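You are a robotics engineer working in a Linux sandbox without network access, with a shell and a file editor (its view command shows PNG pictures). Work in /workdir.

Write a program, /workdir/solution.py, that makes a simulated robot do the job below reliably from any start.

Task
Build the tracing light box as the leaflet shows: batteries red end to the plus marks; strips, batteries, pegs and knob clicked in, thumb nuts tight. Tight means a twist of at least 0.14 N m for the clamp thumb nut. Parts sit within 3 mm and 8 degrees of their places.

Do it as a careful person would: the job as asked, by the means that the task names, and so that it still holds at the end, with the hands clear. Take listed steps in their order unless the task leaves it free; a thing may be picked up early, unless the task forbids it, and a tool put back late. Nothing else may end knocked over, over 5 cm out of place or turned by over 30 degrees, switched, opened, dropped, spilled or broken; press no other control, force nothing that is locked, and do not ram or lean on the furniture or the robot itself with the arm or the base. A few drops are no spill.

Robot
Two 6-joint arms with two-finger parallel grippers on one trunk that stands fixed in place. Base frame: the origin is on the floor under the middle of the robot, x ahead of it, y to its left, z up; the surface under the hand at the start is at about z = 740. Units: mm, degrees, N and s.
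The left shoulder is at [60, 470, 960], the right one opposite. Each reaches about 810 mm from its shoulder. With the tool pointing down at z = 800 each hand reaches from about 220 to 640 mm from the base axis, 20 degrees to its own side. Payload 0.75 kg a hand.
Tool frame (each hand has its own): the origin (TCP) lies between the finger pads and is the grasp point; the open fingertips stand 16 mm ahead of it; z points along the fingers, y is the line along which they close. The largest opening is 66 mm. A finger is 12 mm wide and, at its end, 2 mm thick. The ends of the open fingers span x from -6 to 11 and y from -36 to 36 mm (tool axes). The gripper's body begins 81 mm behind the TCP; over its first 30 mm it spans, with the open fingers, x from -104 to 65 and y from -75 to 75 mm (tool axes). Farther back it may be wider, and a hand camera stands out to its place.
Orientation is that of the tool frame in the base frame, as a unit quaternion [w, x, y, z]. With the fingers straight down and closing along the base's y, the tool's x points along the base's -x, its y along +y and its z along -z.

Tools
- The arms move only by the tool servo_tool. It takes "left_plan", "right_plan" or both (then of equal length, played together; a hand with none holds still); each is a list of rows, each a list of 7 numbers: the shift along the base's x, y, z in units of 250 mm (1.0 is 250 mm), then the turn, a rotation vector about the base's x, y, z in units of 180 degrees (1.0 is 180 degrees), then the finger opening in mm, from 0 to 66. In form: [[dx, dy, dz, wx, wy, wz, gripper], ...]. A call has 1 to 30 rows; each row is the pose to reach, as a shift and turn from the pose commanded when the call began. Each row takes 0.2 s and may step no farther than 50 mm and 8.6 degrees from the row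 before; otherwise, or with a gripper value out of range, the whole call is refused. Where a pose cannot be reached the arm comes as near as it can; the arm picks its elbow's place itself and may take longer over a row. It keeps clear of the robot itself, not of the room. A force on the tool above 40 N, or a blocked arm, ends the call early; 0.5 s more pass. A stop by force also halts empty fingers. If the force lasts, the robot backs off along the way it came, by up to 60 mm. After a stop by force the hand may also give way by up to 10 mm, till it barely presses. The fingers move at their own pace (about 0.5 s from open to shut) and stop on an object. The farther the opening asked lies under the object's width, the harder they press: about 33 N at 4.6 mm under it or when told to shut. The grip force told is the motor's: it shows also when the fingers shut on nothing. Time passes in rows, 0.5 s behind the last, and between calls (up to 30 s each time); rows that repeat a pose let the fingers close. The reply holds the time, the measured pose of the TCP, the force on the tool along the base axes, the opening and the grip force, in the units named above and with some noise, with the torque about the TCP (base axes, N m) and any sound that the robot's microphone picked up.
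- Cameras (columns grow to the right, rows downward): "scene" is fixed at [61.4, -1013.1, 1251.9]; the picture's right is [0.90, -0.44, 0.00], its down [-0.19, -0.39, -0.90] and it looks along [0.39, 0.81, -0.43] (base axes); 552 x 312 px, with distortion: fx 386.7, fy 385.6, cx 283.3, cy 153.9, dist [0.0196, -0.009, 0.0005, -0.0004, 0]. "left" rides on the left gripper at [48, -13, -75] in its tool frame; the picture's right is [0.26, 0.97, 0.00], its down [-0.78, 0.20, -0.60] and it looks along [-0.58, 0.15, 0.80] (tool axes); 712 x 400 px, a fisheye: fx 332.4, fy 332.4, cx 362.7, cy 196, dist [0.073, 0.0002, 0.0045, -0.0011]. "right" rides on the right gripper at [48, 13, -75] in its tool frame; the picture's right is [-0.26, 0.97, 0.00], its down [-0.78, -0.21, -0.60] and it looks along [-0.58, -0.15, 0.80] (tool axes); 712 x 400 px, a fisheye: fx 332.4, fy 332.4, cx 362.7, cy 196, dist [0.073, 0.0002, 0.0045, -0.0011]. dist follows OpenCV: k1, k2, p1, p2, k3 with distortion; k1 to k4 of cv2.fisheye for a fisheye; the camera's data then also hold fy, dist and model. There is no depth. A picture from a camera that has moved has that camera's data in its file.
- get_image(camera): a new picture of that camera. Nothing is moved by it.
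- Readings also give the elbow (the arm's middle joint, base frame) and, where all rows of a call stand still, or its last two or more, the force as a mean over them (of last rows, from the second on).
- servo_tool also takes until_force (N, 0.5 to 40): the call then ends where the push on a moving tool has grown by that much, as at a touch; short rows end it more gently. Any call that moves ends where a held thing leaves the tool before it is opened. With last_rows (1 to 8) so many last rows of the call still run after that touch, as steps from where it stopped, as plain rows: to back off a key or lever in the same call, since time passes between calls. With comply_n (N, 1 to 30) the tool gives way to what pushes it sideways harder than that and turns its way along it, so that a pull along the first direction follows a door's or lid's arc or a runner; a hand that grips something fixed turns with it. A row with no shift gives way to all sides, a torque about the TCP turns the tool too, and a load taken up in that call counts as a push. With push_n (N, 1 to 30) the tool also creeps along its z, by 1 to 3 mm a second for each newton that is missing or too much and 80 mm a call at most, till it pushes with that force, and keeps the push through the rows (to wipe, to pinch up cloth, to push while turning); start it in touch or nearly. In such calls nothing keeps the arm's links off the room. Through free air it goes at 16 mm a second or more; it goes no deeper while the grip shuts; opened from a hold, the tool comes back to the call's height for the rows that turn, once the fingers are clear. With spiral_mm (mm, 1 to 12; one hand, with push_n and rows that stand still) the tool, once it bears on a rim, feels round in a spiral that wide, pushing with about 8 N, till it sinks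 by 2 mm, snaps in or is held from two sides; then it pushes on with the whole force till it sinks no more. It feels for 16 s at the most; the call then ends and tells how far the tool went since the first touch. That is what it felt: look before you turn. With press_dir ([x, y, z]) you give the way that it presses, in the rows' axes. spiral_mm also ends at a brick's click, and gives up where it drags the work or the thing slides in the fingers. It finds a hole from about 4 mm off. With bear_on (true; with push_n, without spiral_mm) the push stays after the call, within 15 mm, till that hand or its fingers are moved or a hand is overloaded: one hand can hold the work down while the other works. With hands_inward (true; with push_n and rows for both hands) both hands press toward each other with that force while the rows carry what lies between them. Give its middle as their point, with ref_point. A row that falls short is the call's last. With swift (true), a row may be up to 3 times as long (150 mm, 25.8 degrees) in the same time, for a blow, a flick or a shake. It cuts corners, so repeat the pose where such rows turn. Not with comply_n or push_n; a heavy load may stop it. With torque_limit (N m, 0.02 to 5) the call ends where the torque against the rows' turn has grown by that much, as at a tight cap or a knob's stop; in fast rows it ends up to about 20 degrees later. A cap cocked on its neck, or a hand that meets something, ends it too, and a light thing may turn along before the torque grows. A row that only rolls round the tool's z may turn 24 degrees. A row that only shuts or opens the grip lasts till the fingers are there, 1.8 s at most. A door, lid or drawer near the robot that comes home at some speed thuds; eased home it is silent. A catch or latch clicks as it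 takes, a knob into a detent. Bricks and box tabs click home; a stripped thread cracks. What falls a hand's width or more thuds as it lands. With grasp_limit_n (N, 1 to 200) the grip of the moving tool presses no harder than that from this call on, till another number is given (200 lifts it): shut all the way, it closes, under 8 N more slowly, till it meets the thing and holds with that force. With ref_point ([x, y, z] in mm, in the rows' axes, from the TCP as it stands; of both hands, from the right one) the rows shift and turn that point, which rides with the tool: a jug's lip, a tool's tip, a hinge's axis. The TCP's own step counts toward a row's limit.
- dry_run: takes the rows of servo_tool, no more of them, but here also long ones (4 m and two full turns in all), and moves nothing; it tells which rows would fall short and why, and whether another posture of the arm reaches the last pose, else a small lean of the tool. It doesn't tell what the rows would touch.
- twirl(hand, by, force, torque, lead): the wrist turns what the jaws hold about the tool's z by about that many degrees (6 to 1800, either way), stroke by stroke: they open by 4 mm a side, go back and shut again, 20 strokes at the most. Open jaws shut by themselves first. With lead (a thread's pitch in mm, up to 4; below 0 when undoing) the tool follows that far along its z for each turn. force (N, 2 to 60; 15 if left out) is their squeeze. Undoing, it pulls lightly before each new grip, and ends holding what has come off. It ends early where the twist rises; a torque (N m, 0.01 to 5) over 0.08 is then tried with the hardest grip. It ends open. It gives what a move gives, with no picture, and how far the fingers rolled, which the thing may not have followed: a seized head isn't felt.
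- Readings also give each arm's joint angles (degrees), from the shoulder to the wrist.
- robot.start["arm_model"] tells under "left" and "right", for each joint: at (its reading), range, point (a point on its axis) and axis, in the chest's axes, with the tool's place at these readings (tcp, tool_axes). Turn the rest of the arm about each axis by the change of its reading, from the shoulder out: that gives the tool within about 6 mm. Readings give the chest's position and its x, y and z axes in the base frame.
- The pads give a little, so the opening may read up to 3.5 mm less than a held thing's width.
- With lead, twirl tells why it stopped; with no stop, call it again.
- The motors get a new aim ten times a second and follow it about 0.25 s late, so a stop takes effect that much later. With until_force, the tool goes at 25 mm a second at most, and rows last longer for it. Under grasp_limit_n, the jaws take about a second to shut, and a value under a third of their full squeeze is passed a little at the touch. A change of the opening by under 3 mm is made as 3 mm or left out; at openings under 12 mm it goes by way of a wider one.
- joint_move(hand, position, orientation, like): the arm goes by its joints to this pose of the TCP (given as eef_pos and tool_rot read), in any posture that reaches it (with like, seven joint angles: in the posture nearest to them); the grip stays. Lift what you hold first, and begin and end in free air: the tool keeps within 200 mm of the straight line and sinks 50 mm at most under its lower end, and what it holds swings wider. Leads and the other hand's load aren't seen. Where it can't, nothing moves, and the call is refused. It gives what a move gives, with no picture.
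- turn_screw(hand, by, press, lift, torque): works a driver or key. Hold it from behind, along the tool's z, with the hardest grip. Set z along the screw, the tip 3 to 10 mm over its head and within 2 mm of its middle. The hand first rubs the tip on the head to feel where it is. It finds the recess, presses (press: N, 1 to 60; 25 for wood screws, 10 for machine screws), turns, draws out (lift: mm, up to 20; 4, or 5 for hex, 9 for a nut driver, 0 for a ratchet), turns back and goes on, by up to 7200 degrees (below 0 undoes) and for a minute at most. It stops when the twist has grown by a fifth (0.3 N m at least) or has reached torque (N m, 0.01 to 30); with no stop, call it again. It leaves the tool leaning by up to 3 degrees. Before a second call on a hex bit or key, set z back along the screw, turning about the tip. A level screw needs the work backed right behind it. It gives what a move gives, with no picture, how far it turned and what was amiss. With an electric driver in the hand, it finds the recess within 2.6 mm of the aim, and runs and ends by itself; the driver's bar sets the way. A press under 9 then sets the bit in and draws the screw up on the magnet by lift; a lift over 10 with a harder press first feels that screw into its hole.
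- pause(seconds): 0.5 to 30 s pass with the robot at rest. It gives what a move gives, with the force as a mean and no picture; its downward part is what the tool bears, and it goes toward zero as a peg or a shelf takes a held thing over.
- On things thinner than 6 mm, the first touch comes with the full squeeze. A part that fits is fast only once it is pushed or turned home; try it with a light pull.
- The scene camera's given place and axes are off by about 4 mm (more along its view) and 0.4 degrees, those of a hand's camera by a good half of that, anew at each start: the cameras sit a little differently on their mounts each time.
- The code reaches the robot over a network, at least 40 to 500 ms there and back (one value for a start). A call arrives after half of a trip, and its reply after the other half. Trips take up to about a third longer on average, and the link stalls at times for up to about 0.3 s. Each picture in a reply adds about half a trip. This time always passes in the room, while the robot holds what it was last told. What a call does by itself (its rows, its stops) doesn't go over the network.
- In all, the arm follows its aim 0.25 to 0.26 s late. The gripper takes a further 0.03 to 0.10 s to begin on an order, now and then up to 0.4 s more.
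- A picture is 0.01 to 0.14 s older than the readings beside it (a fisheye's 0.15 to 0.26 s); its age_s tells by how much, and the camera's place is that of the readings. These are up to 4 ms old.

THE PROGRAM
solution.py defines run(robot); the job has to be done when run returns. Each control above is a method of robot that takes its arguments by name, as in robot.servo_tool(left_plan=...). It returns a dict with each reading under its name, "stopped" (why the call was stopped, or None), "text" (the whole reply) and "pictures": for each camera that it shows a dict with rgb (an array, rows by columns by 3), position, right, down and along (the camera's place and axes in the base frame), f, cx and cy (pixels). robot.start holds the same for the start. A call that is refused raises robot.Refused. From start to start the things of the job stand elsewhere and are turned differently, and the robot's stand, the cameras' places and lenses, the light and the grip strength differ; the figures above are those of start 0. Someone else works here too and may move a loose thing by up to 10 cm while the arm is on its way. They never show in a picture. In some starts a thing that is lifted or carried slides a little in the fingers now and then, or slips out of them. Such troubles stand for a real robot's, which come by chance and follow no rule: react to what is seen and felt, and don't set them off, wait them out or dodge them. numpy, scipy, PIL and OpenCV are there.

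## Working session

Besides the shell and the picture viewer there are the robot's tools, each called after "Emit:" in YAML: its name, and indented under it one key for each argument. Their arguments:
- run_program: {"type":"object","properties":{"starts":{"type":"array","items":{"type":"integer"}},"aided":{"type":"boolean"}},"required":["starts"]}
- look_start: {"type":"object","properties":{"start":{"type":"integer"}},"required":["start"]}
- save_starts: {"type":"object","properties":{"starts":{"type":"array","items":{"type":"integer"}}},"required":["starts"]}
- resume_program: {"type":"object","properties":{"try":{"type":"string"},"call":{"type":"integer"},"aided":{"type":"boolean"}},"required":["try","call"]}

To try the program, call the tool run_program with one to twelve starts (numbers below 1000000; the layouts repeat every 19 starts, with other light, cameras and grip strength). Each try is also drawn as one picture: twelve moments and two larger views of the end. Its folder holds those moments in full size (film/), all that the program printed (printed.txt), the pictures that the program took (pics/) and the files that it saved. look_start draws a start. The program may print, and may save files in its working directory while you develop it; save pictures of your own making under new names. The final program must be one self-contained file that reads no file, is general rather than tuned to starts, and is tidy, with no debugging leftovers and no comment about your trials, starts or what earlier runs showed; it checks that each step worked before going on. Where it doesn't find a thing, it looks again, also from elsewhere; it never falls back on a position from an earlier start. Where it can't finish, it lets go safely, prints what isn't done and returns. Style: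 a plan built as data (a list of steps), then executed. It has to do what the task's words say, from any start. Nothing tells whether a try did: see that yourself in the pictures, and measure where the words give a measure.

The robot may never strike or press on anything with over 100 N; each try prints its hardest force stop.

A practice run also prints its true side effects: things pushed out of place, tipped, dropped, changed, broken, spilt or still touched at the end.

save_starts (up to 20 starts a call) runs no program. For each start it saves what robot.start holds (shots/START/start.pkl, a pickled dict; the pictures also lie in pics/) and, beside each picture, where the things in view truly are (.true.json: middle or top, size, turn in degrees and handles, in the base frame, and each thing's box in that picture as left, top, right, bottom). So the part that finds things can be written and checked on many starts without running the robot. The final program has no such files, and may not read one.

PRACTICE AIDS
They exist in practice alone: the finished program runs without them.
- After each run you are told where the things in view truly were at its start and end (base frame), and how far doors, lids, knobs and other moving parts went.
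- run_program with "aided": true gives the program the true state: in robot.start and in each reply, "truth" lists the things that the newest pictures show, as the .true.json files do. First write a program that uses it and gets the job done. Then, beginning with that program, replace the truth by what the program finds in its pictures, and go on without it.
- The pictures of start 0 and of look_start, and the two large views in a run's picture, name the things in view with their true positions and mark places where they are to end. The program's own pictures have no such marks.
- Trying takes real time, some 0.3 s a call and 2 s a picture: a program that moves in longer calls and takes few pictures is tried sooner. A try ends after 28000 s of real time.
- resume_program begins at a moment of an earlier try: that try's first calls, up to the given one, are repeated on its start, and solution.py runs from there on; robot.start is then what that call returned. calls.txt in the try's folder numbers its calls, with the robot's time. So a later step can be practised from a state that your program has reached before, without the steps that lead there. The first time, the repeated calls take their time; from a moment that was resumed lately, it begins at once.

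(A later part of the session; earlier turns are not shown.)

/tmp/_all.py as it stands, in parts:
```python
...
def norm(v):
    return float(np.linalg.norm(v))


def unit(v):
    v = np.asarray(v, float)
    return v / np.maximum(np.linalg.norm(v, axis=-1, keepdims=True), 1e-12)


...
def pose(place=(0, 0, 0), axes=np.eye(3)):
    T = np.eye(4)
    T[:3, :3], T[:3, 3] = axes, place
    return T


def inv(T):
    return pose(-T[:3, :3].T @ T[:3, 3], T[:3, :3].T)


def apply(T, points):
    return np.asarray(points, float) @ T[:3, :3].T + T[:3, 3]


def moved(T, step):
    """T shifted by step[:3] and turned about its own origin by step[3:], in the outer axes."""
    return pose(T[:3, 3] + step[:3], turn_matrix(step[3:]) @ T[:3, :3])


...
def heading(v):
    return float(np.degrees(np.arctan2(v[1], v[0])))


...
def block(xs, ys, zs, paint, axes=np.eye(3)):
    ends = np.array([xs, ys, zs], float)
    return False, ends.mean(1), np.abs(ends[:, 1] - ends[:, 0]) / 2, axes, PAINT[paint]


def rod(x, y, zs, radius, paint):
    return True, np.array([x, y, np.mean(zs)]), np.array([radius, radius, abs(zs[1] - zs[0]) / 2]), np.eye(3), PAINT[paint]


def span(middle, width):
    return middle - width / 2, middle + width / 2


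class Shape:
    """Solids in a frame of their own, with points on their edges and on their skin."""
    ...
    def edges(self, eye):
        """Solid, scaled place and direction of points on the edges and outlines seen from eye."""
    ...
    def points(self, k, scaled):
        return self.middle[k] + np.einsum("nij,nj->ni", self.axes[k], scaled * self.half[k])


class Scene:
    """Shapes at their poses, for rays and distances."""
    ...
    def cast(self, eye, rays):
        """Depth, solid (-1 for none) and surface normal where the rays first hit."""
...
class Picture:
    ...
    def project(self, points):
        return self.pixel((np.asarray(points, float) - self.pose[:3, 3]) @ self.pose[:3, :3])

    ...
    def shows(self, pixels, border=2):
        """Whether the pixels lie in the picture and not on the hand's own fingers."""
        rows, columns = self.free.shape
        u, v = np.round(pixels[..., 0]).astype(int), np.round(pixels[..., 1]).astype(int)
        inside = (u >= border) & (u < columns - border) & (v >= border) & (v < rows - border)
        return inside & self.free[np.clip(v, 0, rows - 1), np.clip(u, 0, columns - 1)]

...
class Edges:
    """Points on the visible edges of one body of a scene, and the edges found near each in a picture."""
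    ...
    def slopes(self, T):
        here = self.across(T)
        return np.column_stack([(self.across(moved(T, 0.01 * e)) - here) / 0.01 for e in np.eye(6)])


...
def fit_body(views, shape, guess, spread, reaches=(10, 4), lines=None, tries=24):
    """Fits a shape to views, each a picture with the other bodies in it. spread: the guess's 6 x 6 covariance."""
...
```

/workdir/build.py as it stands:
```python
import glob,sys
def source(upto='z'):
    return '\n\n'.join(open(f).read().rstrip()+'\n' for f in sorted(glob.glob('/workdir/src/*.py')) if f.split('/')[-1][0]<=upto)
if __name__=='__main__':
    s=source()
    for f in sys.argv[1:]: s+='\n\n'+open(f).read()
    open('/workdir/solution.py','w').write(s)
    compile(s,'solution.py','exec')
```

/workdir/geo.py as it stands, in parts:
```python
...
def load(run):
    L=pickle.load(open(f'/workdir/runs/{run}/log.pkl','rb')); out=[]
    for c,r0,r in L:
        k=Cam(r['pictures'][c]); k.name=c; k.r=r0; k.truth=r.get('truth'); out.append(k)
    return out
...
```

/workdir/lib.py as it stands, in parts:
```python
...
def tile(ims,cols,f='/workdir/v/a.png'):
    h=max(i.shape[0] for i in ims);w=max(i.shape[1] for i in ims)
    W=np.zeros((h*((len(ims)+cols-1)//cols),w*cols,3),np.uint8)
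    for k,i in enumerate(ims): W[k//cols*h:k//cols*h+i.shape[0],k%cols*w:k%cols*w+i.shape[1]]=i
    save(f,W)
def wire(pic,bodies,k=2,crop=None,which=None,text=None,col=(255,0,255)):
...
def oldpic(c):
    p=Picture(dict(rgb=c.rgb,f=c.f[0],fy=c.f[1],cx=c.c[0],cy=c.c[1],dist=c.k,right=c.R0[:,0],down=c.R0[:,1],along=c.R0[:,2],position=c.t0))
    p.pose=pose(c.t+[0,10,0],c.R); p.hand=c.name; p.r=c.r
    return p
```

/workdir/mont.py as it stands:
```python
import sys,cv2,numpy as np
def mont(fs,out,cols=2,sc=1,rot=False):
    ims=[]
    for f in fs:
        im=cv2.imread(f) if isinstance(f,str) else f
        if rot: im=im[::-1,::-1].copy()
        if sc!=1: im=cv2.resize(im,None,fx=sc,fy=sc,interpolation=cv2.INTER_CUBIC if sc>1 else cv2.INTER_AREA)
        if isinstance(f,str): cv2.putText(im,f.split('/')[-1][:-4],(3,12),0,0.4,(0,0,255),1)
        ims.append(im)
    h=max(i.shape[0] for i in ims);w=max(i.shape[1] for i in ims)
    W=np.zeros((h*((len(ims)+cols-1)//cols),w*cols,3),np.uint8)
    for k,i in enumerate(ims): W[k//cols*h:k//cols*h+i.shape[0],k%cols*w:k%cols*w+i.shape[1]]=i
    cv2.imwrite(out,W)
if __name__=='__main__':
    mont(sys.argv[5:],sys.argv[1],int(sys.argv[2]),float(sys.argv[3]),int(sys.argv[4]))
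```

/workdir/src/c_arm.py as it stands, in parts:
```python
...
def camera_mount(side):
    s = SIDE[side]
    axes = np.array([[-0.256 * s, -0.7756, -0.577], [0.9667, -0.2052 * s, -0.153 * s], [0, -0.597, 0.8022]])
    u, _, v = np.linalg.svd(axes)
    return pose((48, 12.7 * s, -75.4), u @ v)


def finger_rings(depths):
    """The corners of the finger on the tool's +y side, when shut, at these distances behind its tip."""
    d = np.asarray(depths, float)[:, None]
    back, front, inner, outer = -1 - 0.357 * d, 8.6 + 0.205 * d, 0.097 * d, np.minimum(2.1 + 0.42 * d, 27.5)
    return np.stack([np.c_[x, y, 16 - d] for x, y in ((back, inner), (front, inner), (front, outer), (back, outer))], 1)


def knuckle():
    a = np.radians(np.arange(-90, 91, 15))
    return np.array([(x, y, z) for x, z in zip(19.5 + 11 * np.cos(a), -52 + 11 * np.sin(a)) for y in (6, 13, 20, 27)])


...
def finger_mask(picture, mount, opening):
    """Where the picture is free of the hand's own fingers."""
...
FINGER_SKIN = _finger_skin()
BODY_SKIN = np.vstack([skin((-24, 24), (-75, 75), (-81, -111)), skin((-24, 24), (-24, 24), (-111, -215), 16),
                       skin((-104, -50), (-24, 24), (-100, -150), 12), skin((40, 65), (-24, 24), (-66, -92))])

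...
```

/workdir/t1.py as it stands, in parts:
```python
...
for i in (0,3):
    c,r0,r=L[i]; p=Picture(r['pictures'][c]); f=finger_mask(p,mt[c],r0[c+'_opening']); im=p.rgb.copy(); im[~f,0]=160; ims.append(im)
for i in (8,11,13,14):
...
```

View /workdir/v/a.png

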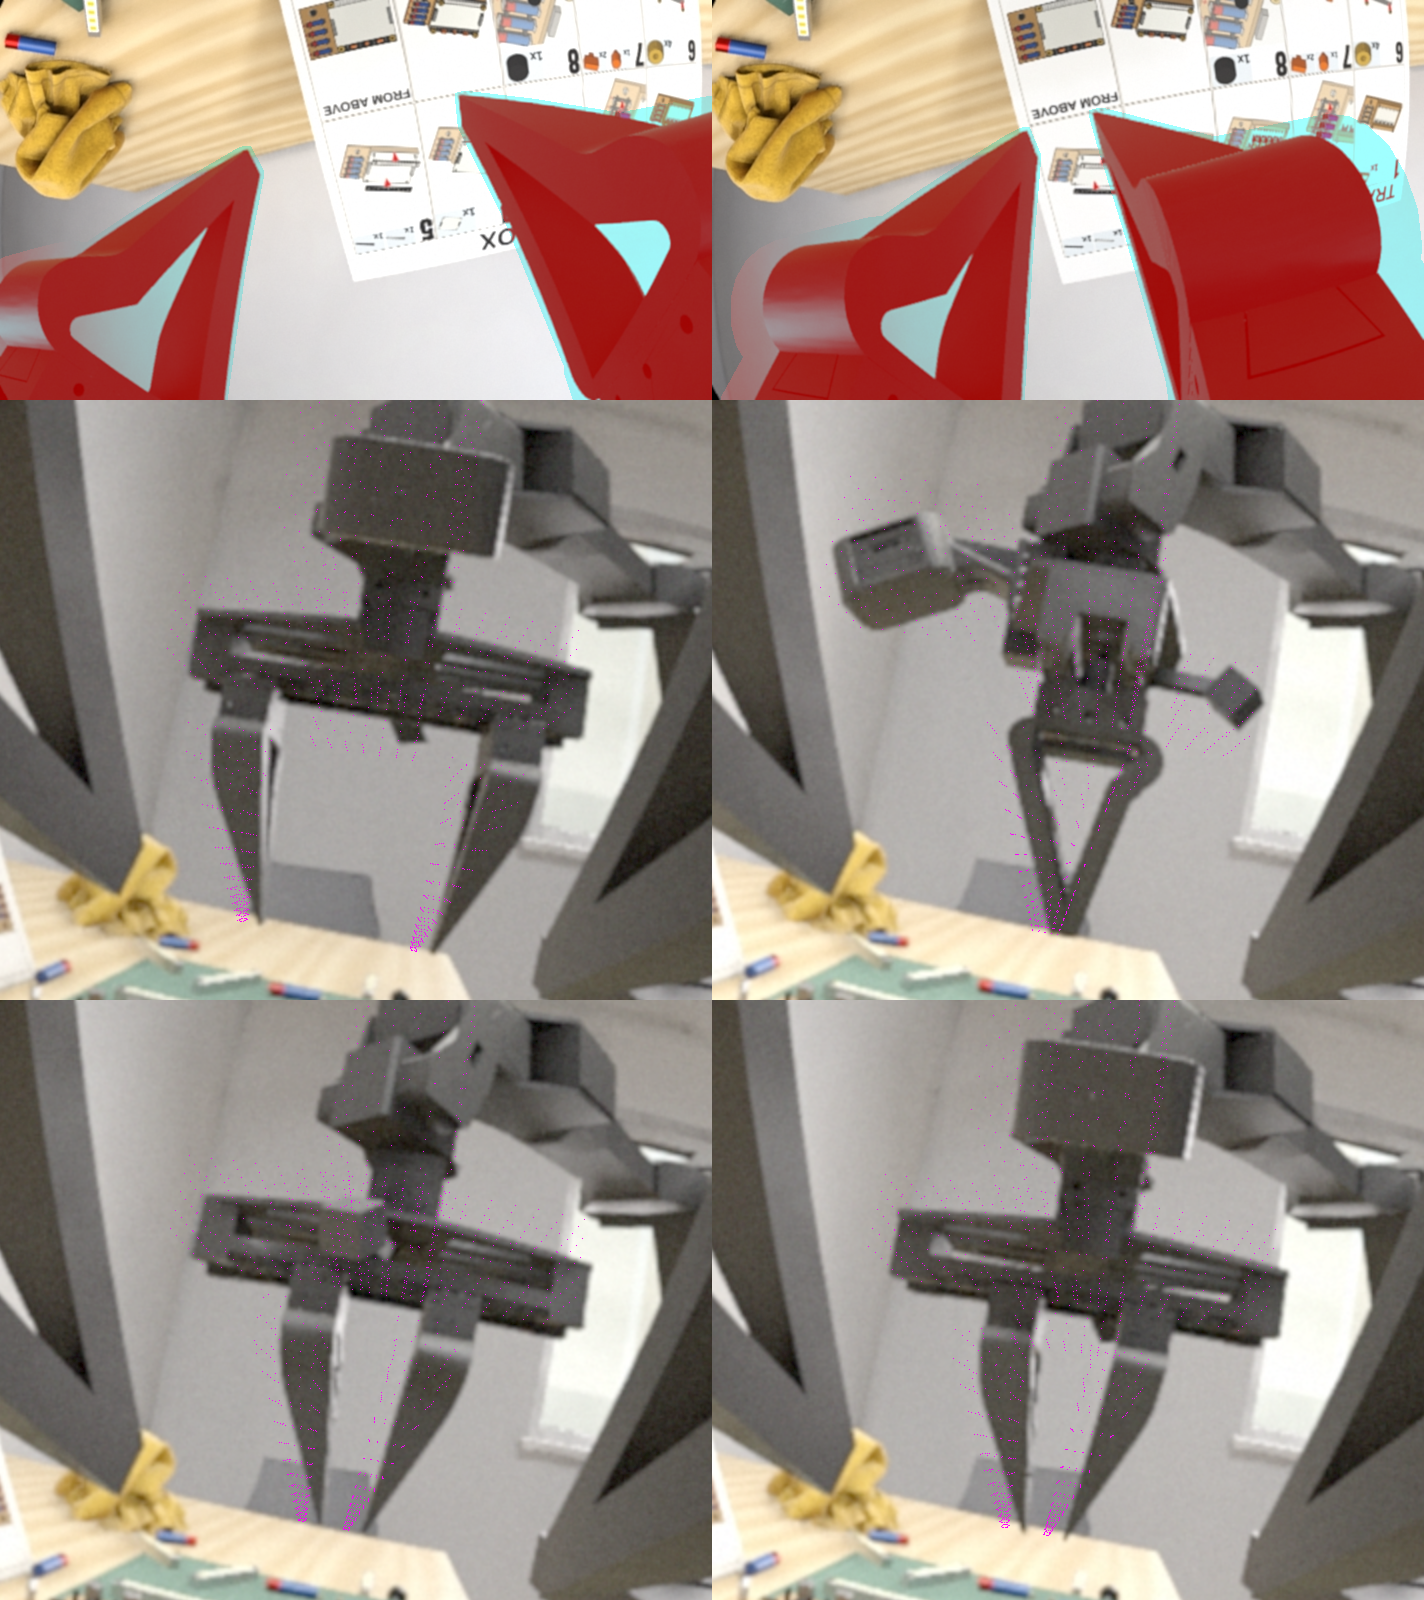

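```bash
cd /workdir; sed -i 's/np.minimum(2.1 + 0.42 \* d, 27.5)/np.minimum(2.1 + 0.42 * d, 25.5)/; s/for y in (6, 13, 20, 27)/for y in (6, 12, 19, 25.5)/; s/skin((-24, 24), (-75, 75), (-81, -111)), skin((-24, 24), (-24, 24), (-111, -215), 16)/skin((-32, 24), (-75, 75), (-81, -115)), skin((-28, 28), (-26, 26), (-115, -215), 16)/; s/skin((-104, -50), (-24, 24), (-100, -150), 12), skin((40, 65), (-24, 24), (-66, -92))/skin((-104, -50), (-24, 24), (-105, -155), 12), skin((42, 65), (-24, 24), (-73, -97))/' src/c_arm.py
cat > boxfit.py <<'E'
from lib import *
import geo,json,os
from types import SimpleNamespace as NS
P0=dict(gx=-60,gy=8,mx0=-225,mx1=105,my0=-417,my1=323,bz=9,by0=-176,H=31,wx=80,wi=60,wy=90,wj=80,
 pitch=30,ci=6.5,co=9,cx0=37,cx1=49,ce=52,cz=20,cez=20,cb=44,cbz=12,
 hx=-26,hp=30,hy=-136,bw=4,bl=27,bez=13,ki=7.5,ko=10,ky=18,kw=3,kz=24,py=-171,pl=4,pw=1,
 nx=-60,ny=-136,nr=8,nz=15,sr=3,sz=28,sx=70,sy=80,stz=52,ei=27,eo=29,ew=6,ez=30,
 fg=.5,fw=6,fl=14,fz=8,rx=-180,ry=-2,rw=10,rl=80,rz=12,rh=3.5,rp=60,
 ux=-168,ux2=-90,uy=-249,uy2=-349,udx=10,udy=19,us=2,uz=5,tx0=-180,tx1=-120,ty=223,tdy=58,tl=14,tw=4,tz=8,qx=0,qy=223,qdy=58,ql=45,qw=4,qz=8)
if os.path.exists('P.json'): P0.update(json.load(open('P.json')))
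def model(P):
    p=NS(**P); S=[block((p.mx0,p.mx1),(p.my0,p.my1),(-2,0),'mat'),block((-p.wx,p.wx),(p.by0,p.wy),(0,p.bz),'wood'),block((-p.wi,p.wi),(-p.wj,p.wj),(p.bz-1,p.bz+.3),'white')]
    S.append(block((p.mx0,p.mx1),(p.my0,p.my1),(-9,-2),'wood'))
    for s in(-1,1):
        S+=[block((s*p.wi,s*p.wx),(-p.wy,p.wy),(p.bz,p.H),'wood'),block((-p.wi,p.wi),(s*p.wj,s*p.wy),(p.bz,p.H),'wood')]
        for k in range(-2,3):
            y=k*p.pitch
            S+=[block((s*p.cx1,s*p.ce),span(y,2*p.co),(p.bz,p.cez),'black'),block((s*p.cb,s*p.cx1),span(y,2*p.ci),(p.bz,p.cbz),'black')]
            S+=[block((s*p.cx0,s*p.cx1),(y+t*p.ci,y+t*p.co),(p.bz,p.cz),'black') for t in(-1,1)]
        S+=[rod(s*p.sx,t*p.sy,(p.H,p.stz),3,'steel') for t in(-1,1)]
        for y,t in((p.by0,-1),(p.wy,1)):
            x=s*(p.wx+p.fg);y=y+t*p.fg
            S+=[block((x,x+s*p.fw),(y-t*p.fl,y+t*p.fw),(0,p.fz),'wood'),block((x,x-s*p.fl),(y,y+t*p.fw),(0,p.fz),'wood')]
    for k in range(4):
        x=p.hx+k*p.hp
        S+=[block(span(x,2*p.bw),span(p.hy,2*p.bl),(p.bz,p.bez),'black'),block(span(x,2*p.pl),span(p.py,2*p.pw),(p.bz,p.bz+.2),'red'),block(span(x,2*p.pw),span(p.py,2*p.pl),(p.bz,p.bz+.2),'red')]
        for s in(-1,1):
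            S+=[block(span(x,2*p.ew),(p.hy+s*p.ei,p.hy+s*p.eo),(p.bz,p.ez),'steel')]
            S+=[block((x+t*p.ki,x+t*p.ko),span(p.hy+s*p.ky,2*p.kw),(p.bz,p.kz),'black') for t in(-1,1)]
    S+=[rod(p.nx,p.ny,(p.bz,p.nz),p.nr,'alloy'),rod(p.nx,p.ny,(p.nz,p.sz),p.sr,'steel')]
    S+=[block(span(p.rx,2*p.rw),span(p.ry,2*p.rl),(0,p.rz),'wood')]+[rod(p.rx,p.ry+k*p.rp,(p.rz-.5,p.rz+.05),p.rh,'hole') for k in(-1,0,1)]
    S+=[block(span(x+a*p.udx,2*p.us),span(y+b*p.udy,2*p.us),(0,p.uz),'wood') for x in(p.ux,p.ux2) for y in(p.uy,p.uy2) for a in(-1,1) for b in(-1,1)]
    for s in(-1,1):
        S+=[block(span(x,2*p.tl),span(p.ty+s*p.tdy,2*p.tw),(0,p.tz),'wood') for x in(p.tx0,p.tx1)]
        S+=[block(span(p.qx,2*p.ql),span(p.qy+s*p.qdy,2*p.qw),(0,p.qz),'wood')]
    return S
def lines(P):
    a=[(x,y,0,0,1,0) for x in P['gx']+50*np.arange(-3,4) for y in np.arange(-405,312,2.)]+[(x,y,0,1,0,0) for y in P['gy']+50*np.arange(-8,7) for x in np.arange(-215,95,2.)]
    a=np.array(a,float); return a[:,:3],a[:,3:]
mt=dict(right=moved(camera_mount('right'),np.array([-2.2,2.1,1.4,0,0,.2])),left=moved(camera_mount('left'),np.array([-.5,-.45,1.24,0,0,0])))
B=pose((505,-58,749))
def getpics():
    C=pickle.load(open('C0.pkl','rb')); pics={}
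    for i,c in enumerate(C):
        if c.fit and i not in(52,53,61,47):
            p=oldpic(c); p.pose=inv(B)@p.pose; p.free=finger_mask(p,mt[c.name],c.r[c.name+'_opening']); pics[i]=p
    return pics
bar=Shape([block((-10,10),(-90,90),(8,16),'black')]); others=[(bar,pose((-120,223,0))),(bar,pose((-180,223,0)))]
if __name__=='__main__':
    pics=getpics(); names=[k for k in P0 if k not in('gx','gy')]+['gx','gy']; P=dict(P0); I=np.eye(4)
    for reach in (10,7,5,4,3,3):
        sh=Shape(model(P)); ln=lines(P); ds=[]
        for k in names:
            s2=model({**P,k:P[k]+.01}); ds.append((np.array([s[1] for s in s2])-sh.middle,np.array([s[2] for s in s2])-sh.half))
        Hs=np.zeros((len(names),)*2);g=np.zeros(len(names))
        for i,p in pics.items():
            f=fit_body([(p,others)],sh,I,np.diag([1,1,1,.3,.3,.3])**2*(9 if reach==10 else 1),(max(reach-2,3),),ln,0); p.pose=inv(f.pose)@p.pose; p.match=f.match
            e=Edges(p,[(sh,I)]+others,0,reach,ln); Jc=e.slopes(I); 
            Jp=np.stack([((p.project(e.local+.01*a)-e.pixels)*e.normal).sum(1)/.01 for a in np.eye(3)],1)
            J=np.stack([(Jp*(dm[e.solid]+e.scaled*dh[e.solid])).sum(1)/.01*~e.line for dm,dh in ds],1)
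            J[e.line,-2]=Jp[e.line,0];J[e.line,-1]=Jp[e.line,1]
            sc=max(reach/2.5,.8); like=e.quality*np.exp(-.5*(e.offset/sc)**2); sha=like/(like.sum(1,keepdims=True)+.15); w=sha.sum(1); r=(sha*e.offset).sum(1)/(w+1e-9)
            A=Jc.T@(Jc*w[:,None])+np.eye(6)*.5;Bm=Jc.T@(J*w[:,None]); Hs+=J.T@(J*w[:,None])-Bm.T@np.linalg.solve(A,Bm); g+=J.T@(w*r)-Bm.T@np.linalg.solve(A,Jc.T@(w*r))
        d=np.linalg.solve(Hs+np.eye(len(names))*3,g); sd=np.sqrt(np.diag(np.linalg.inv(Hs+np.eye(len(names))*.01)))
        for k,v in zip(names,d): P[k]+=v*1.2
        print(reach,np.mean([p.match for p in pics.values()]),np.abs(d).max())
    print(' '.join(f'{k}={P[k]:.1f}'+('?' if s>.15 else '') for k,s in zip(names,sd)))
    json.dump(P,open('P.json','w')); pickle.dump({i:p.pose for i,p in pics.items()},open('poses.pkl','wb'))
    sh=Shape(model(P),.5)
    tile([wire(pics[i],[(sh,I)]+others,2,c,[0]) for i,c in((13,(60,0,480,250)),(21,(200,0,620,250)),(25,(60,0,480,250)),(40,(100,0,520,250)),(2,(60,0,480,250)),(55,(200,100,620,350)))],2)
E
time python3 boxfit.py
```

```text
10 0.3926811204374235 3.935434032817789
7 0.5169517107891234 2.076861107996709
5 0.572754164452917 0.8528432374293884
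4 0.5795541003636758 0.8438515458025282
3 0.582944734100903 0.5769889958415273
3 0.5857378833338632 0.4040597130759482
mx0=-224.6 mx1=104.4 my0=-409.9 my1=327.2 bz=9.9 by0=-174.7 H=29.3 wx=79.8 wi=60.1 wy=89.7 wj=82.0 pitch=29.0 ci=7.0 co=9.3 cx0=38.0 cx1=48.9 ce=52.9 cz=17.8 cez=18.6 cb=44.1? cbz=9.2? hx=-25.8 hp=30.0 hy=-134.9 bw=3.9 bl=27.0? bez=13.4 ki=7.6 ko=10.3 ky=18.0 kw=2.8 kz=20.9 py=-169.3 pl=3.9 pw=0.9 nx=-58.9 ny=-134.9 nr=7.9 nz=15.9 sr=3.0? sz=28.0? sx=70.0? sy=80.0? stz=52.0? ei=27.0? eo=29.0? ew=6.0? ez=30.0? fg=0.9 fw=5.8 fl=14.0 fz=7.7 rx=-184.9 ry=-0.0 rw=9.9 rl=74.9 rz=8.8 rh=3.4 rp=56.0 ux=-169.9 ux2=-94.8 uy=-245.0 uy2=-340.4 udx=9.5 udy=18.1 us=2.2 uz=4.7 tx0=-180.0 tx1=-120.1 ty=225.0 tdy=60.1 tl=12.6 tw=4.7 tz=7.4 qx=1.9? qy=224.8 qdy=56.7 ql=41.8? qw=2.0 qz=7.9 gx=-60.3 gy=9.7
real	0m52.418s
user	1m22.176s
sys	0m0.653s
```

View /workdir/v/a.png

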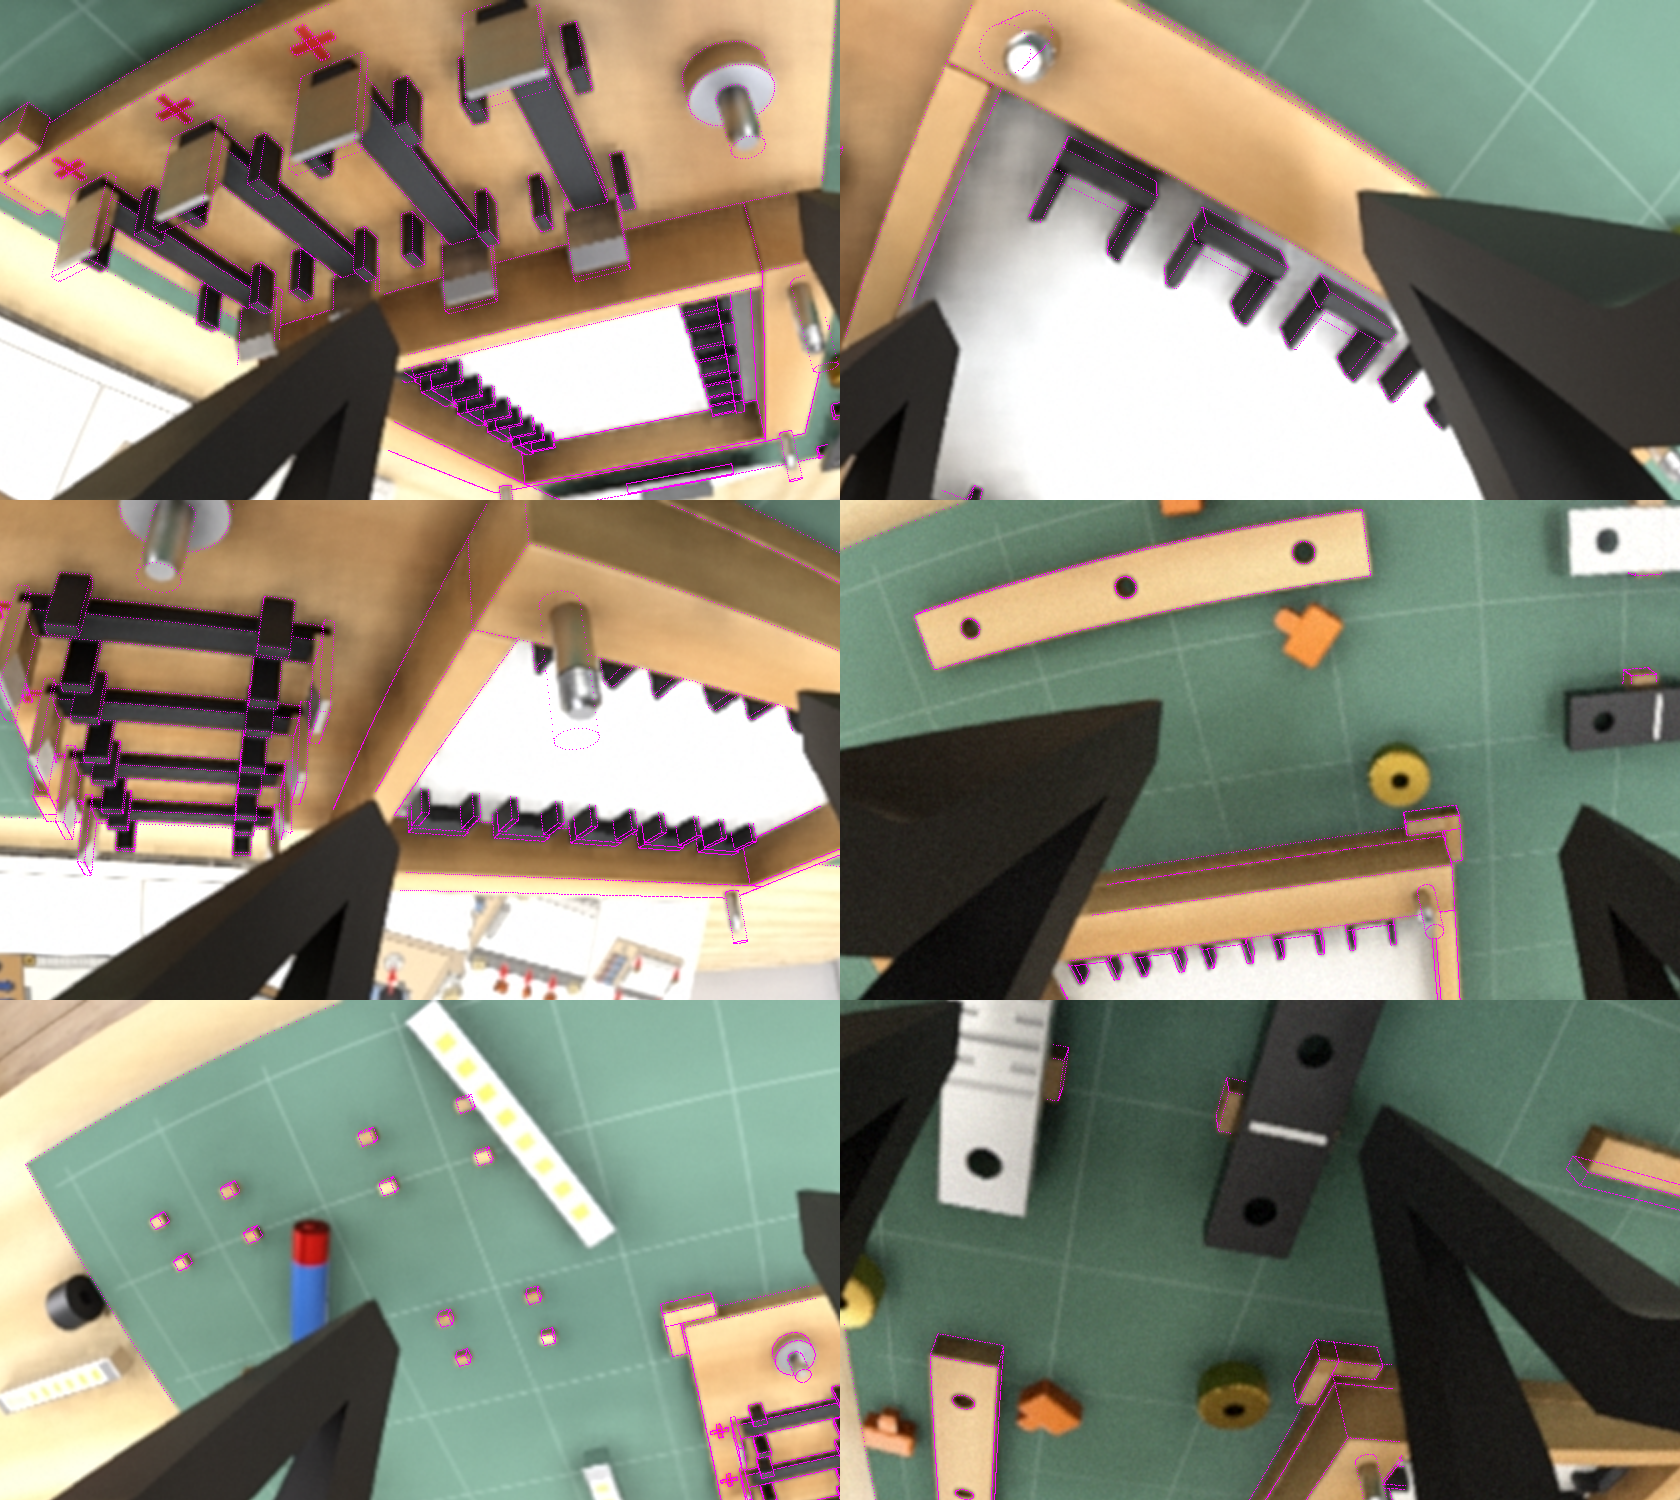

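```bash
cd /workdir; cat > zoom.py <<'E'
from lib import *
def zoom(p,P,size=30,n=240,up=Z,text='',bodies=None,ticks=True):
    P=np.array(P,float); eye=p.pose[:3,3]; d=unit(P-eye); r=unit(np.cross(d,up if abs(d@up)<.985 else X)); u=np.cross(r,d)
    g=(np.arange(n)-n/2+.5)/n*size; Q=P+g[None,:,None]*r-g[:,None,None]*u
    uv=p.project(Q).astype(np.float32); im=cv2.remap(p.rgb,uv[...,0],uv[...,1],cv2.INTER_LANCZOS4)
    if bodies:
        sc=Scene(bodies)
        for s,T in bodies:
            so,uu,t=s.edges(apply(inv(T),eye)); W=apply(T,s.points(so,uu)); W=W[np.linalg.norm(np.cross(W-P,d),axis=1)<size]
            if not len(W): continue
            W=W[sc.cast(eye,unit(W-eye))[0]>np.linalg.norm(W-eye,axis=1)-.6]-eye; W=W*(norm(P-eye)/(W@d))[:,None]
            for a,b in zip(W@r,-W@u):
                if max(abs(a),abs(b))<size/2-.3: cv2.circle(im,(int(a/size*n+n/2),int(b/size*n+n/2)),1 if n>=300 else 0,(255,0,255),-1)
    if ticks:
        for k in range(-int(size/10),int(size/10)+1):
            x=int(n/2+k*5*n/size); cv2.line(im,(x,n-4),(x,n),(0,0,255)); cv2.line(im,(0,x),(4,x),(0,0,255))
    cv2.putText(im,f'{text} el{np.degrees(np.arcsin(-d[2])):.0f} az{heading(d):.0f}',(3,12),0,.4,(255,0,0),1)
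    return im
def nearest(pics,P,k):
    P=np.array(P,float); c=[(norm(p.pose[:3,3]-P),i) for i,p in pics.items() if p.shows(p.project(P+5*np.r_[np.eye(3),-np.eye(3)])).all()]
    return [i for _,i in sorted(c)[:k]]
E
cat > t2.py <<'E'
from zoom import *
from boxfit import *
pics=getpics()
for i,T in pickle.load(open('poses.pkl','rb')).items(): pics[i].pose=T
ims=[]
for P in ((-70,-79,40),(-70,79,40),(-59,-135,20),(-107,-58,6),(-160,50,4),(-212,215,6),(-170,-428,2)):
    ims+=[zoom(pics[i],P,40,230,text=str(i)) for i in nearest(pics,P,7)]; ims+=[ims[0]*0]*(-len(ims)%7)
tile(ims,7)
E
python3 t2.py
```

```text
(no output)
```

View /workdir/v/a.png

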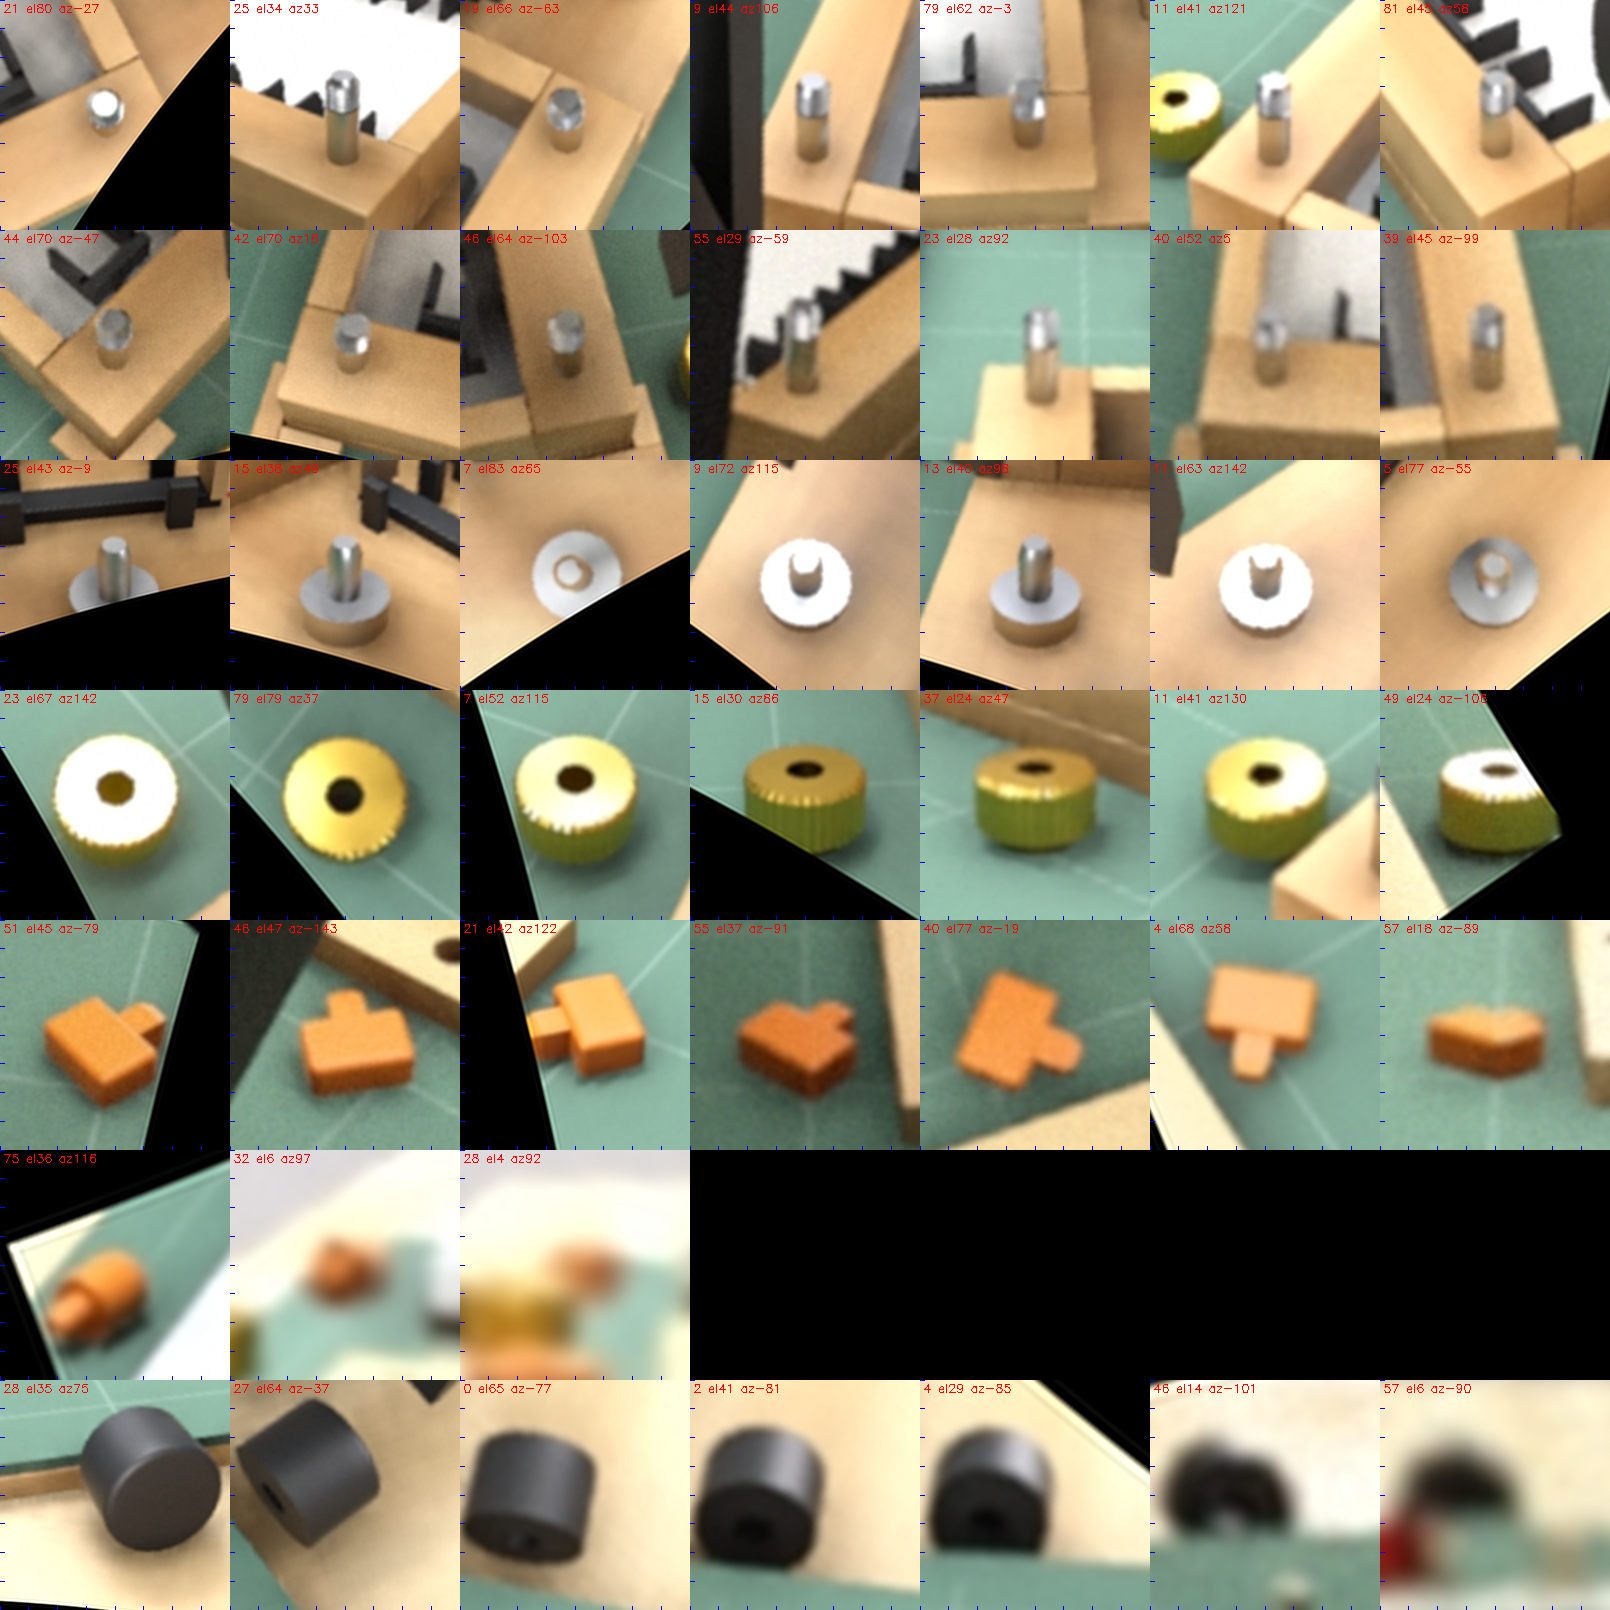

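```bash
cd /workdir; python3 - <<'E'
import cv2,numpy as np
from mont import mont
def c(f,x0,y0,x1,y1,k):
    im=cv2.imread(f)[::-1,::-1][y0:y1,x0:x1]; return cv2.resize(im,None,fx=k,fy=k,interpolation=cv2.INTER_LANCZOS4)
d='runs/004_start0/pics/'
mont([c(d+'027_right.png',420,250,600,400,4),c(d+'027_right.png',280,270,460,400,4),c(d+'023_right.png',260,80,440,230,4),c(d+'030_right.png',200,100,380,230,4),c(d+'034_right.png',0,200,180,400,3.5),c(d+'030_right.png',0,250,240,400,3)],'v/a.png',2)
E
```

```text
(no output)
```

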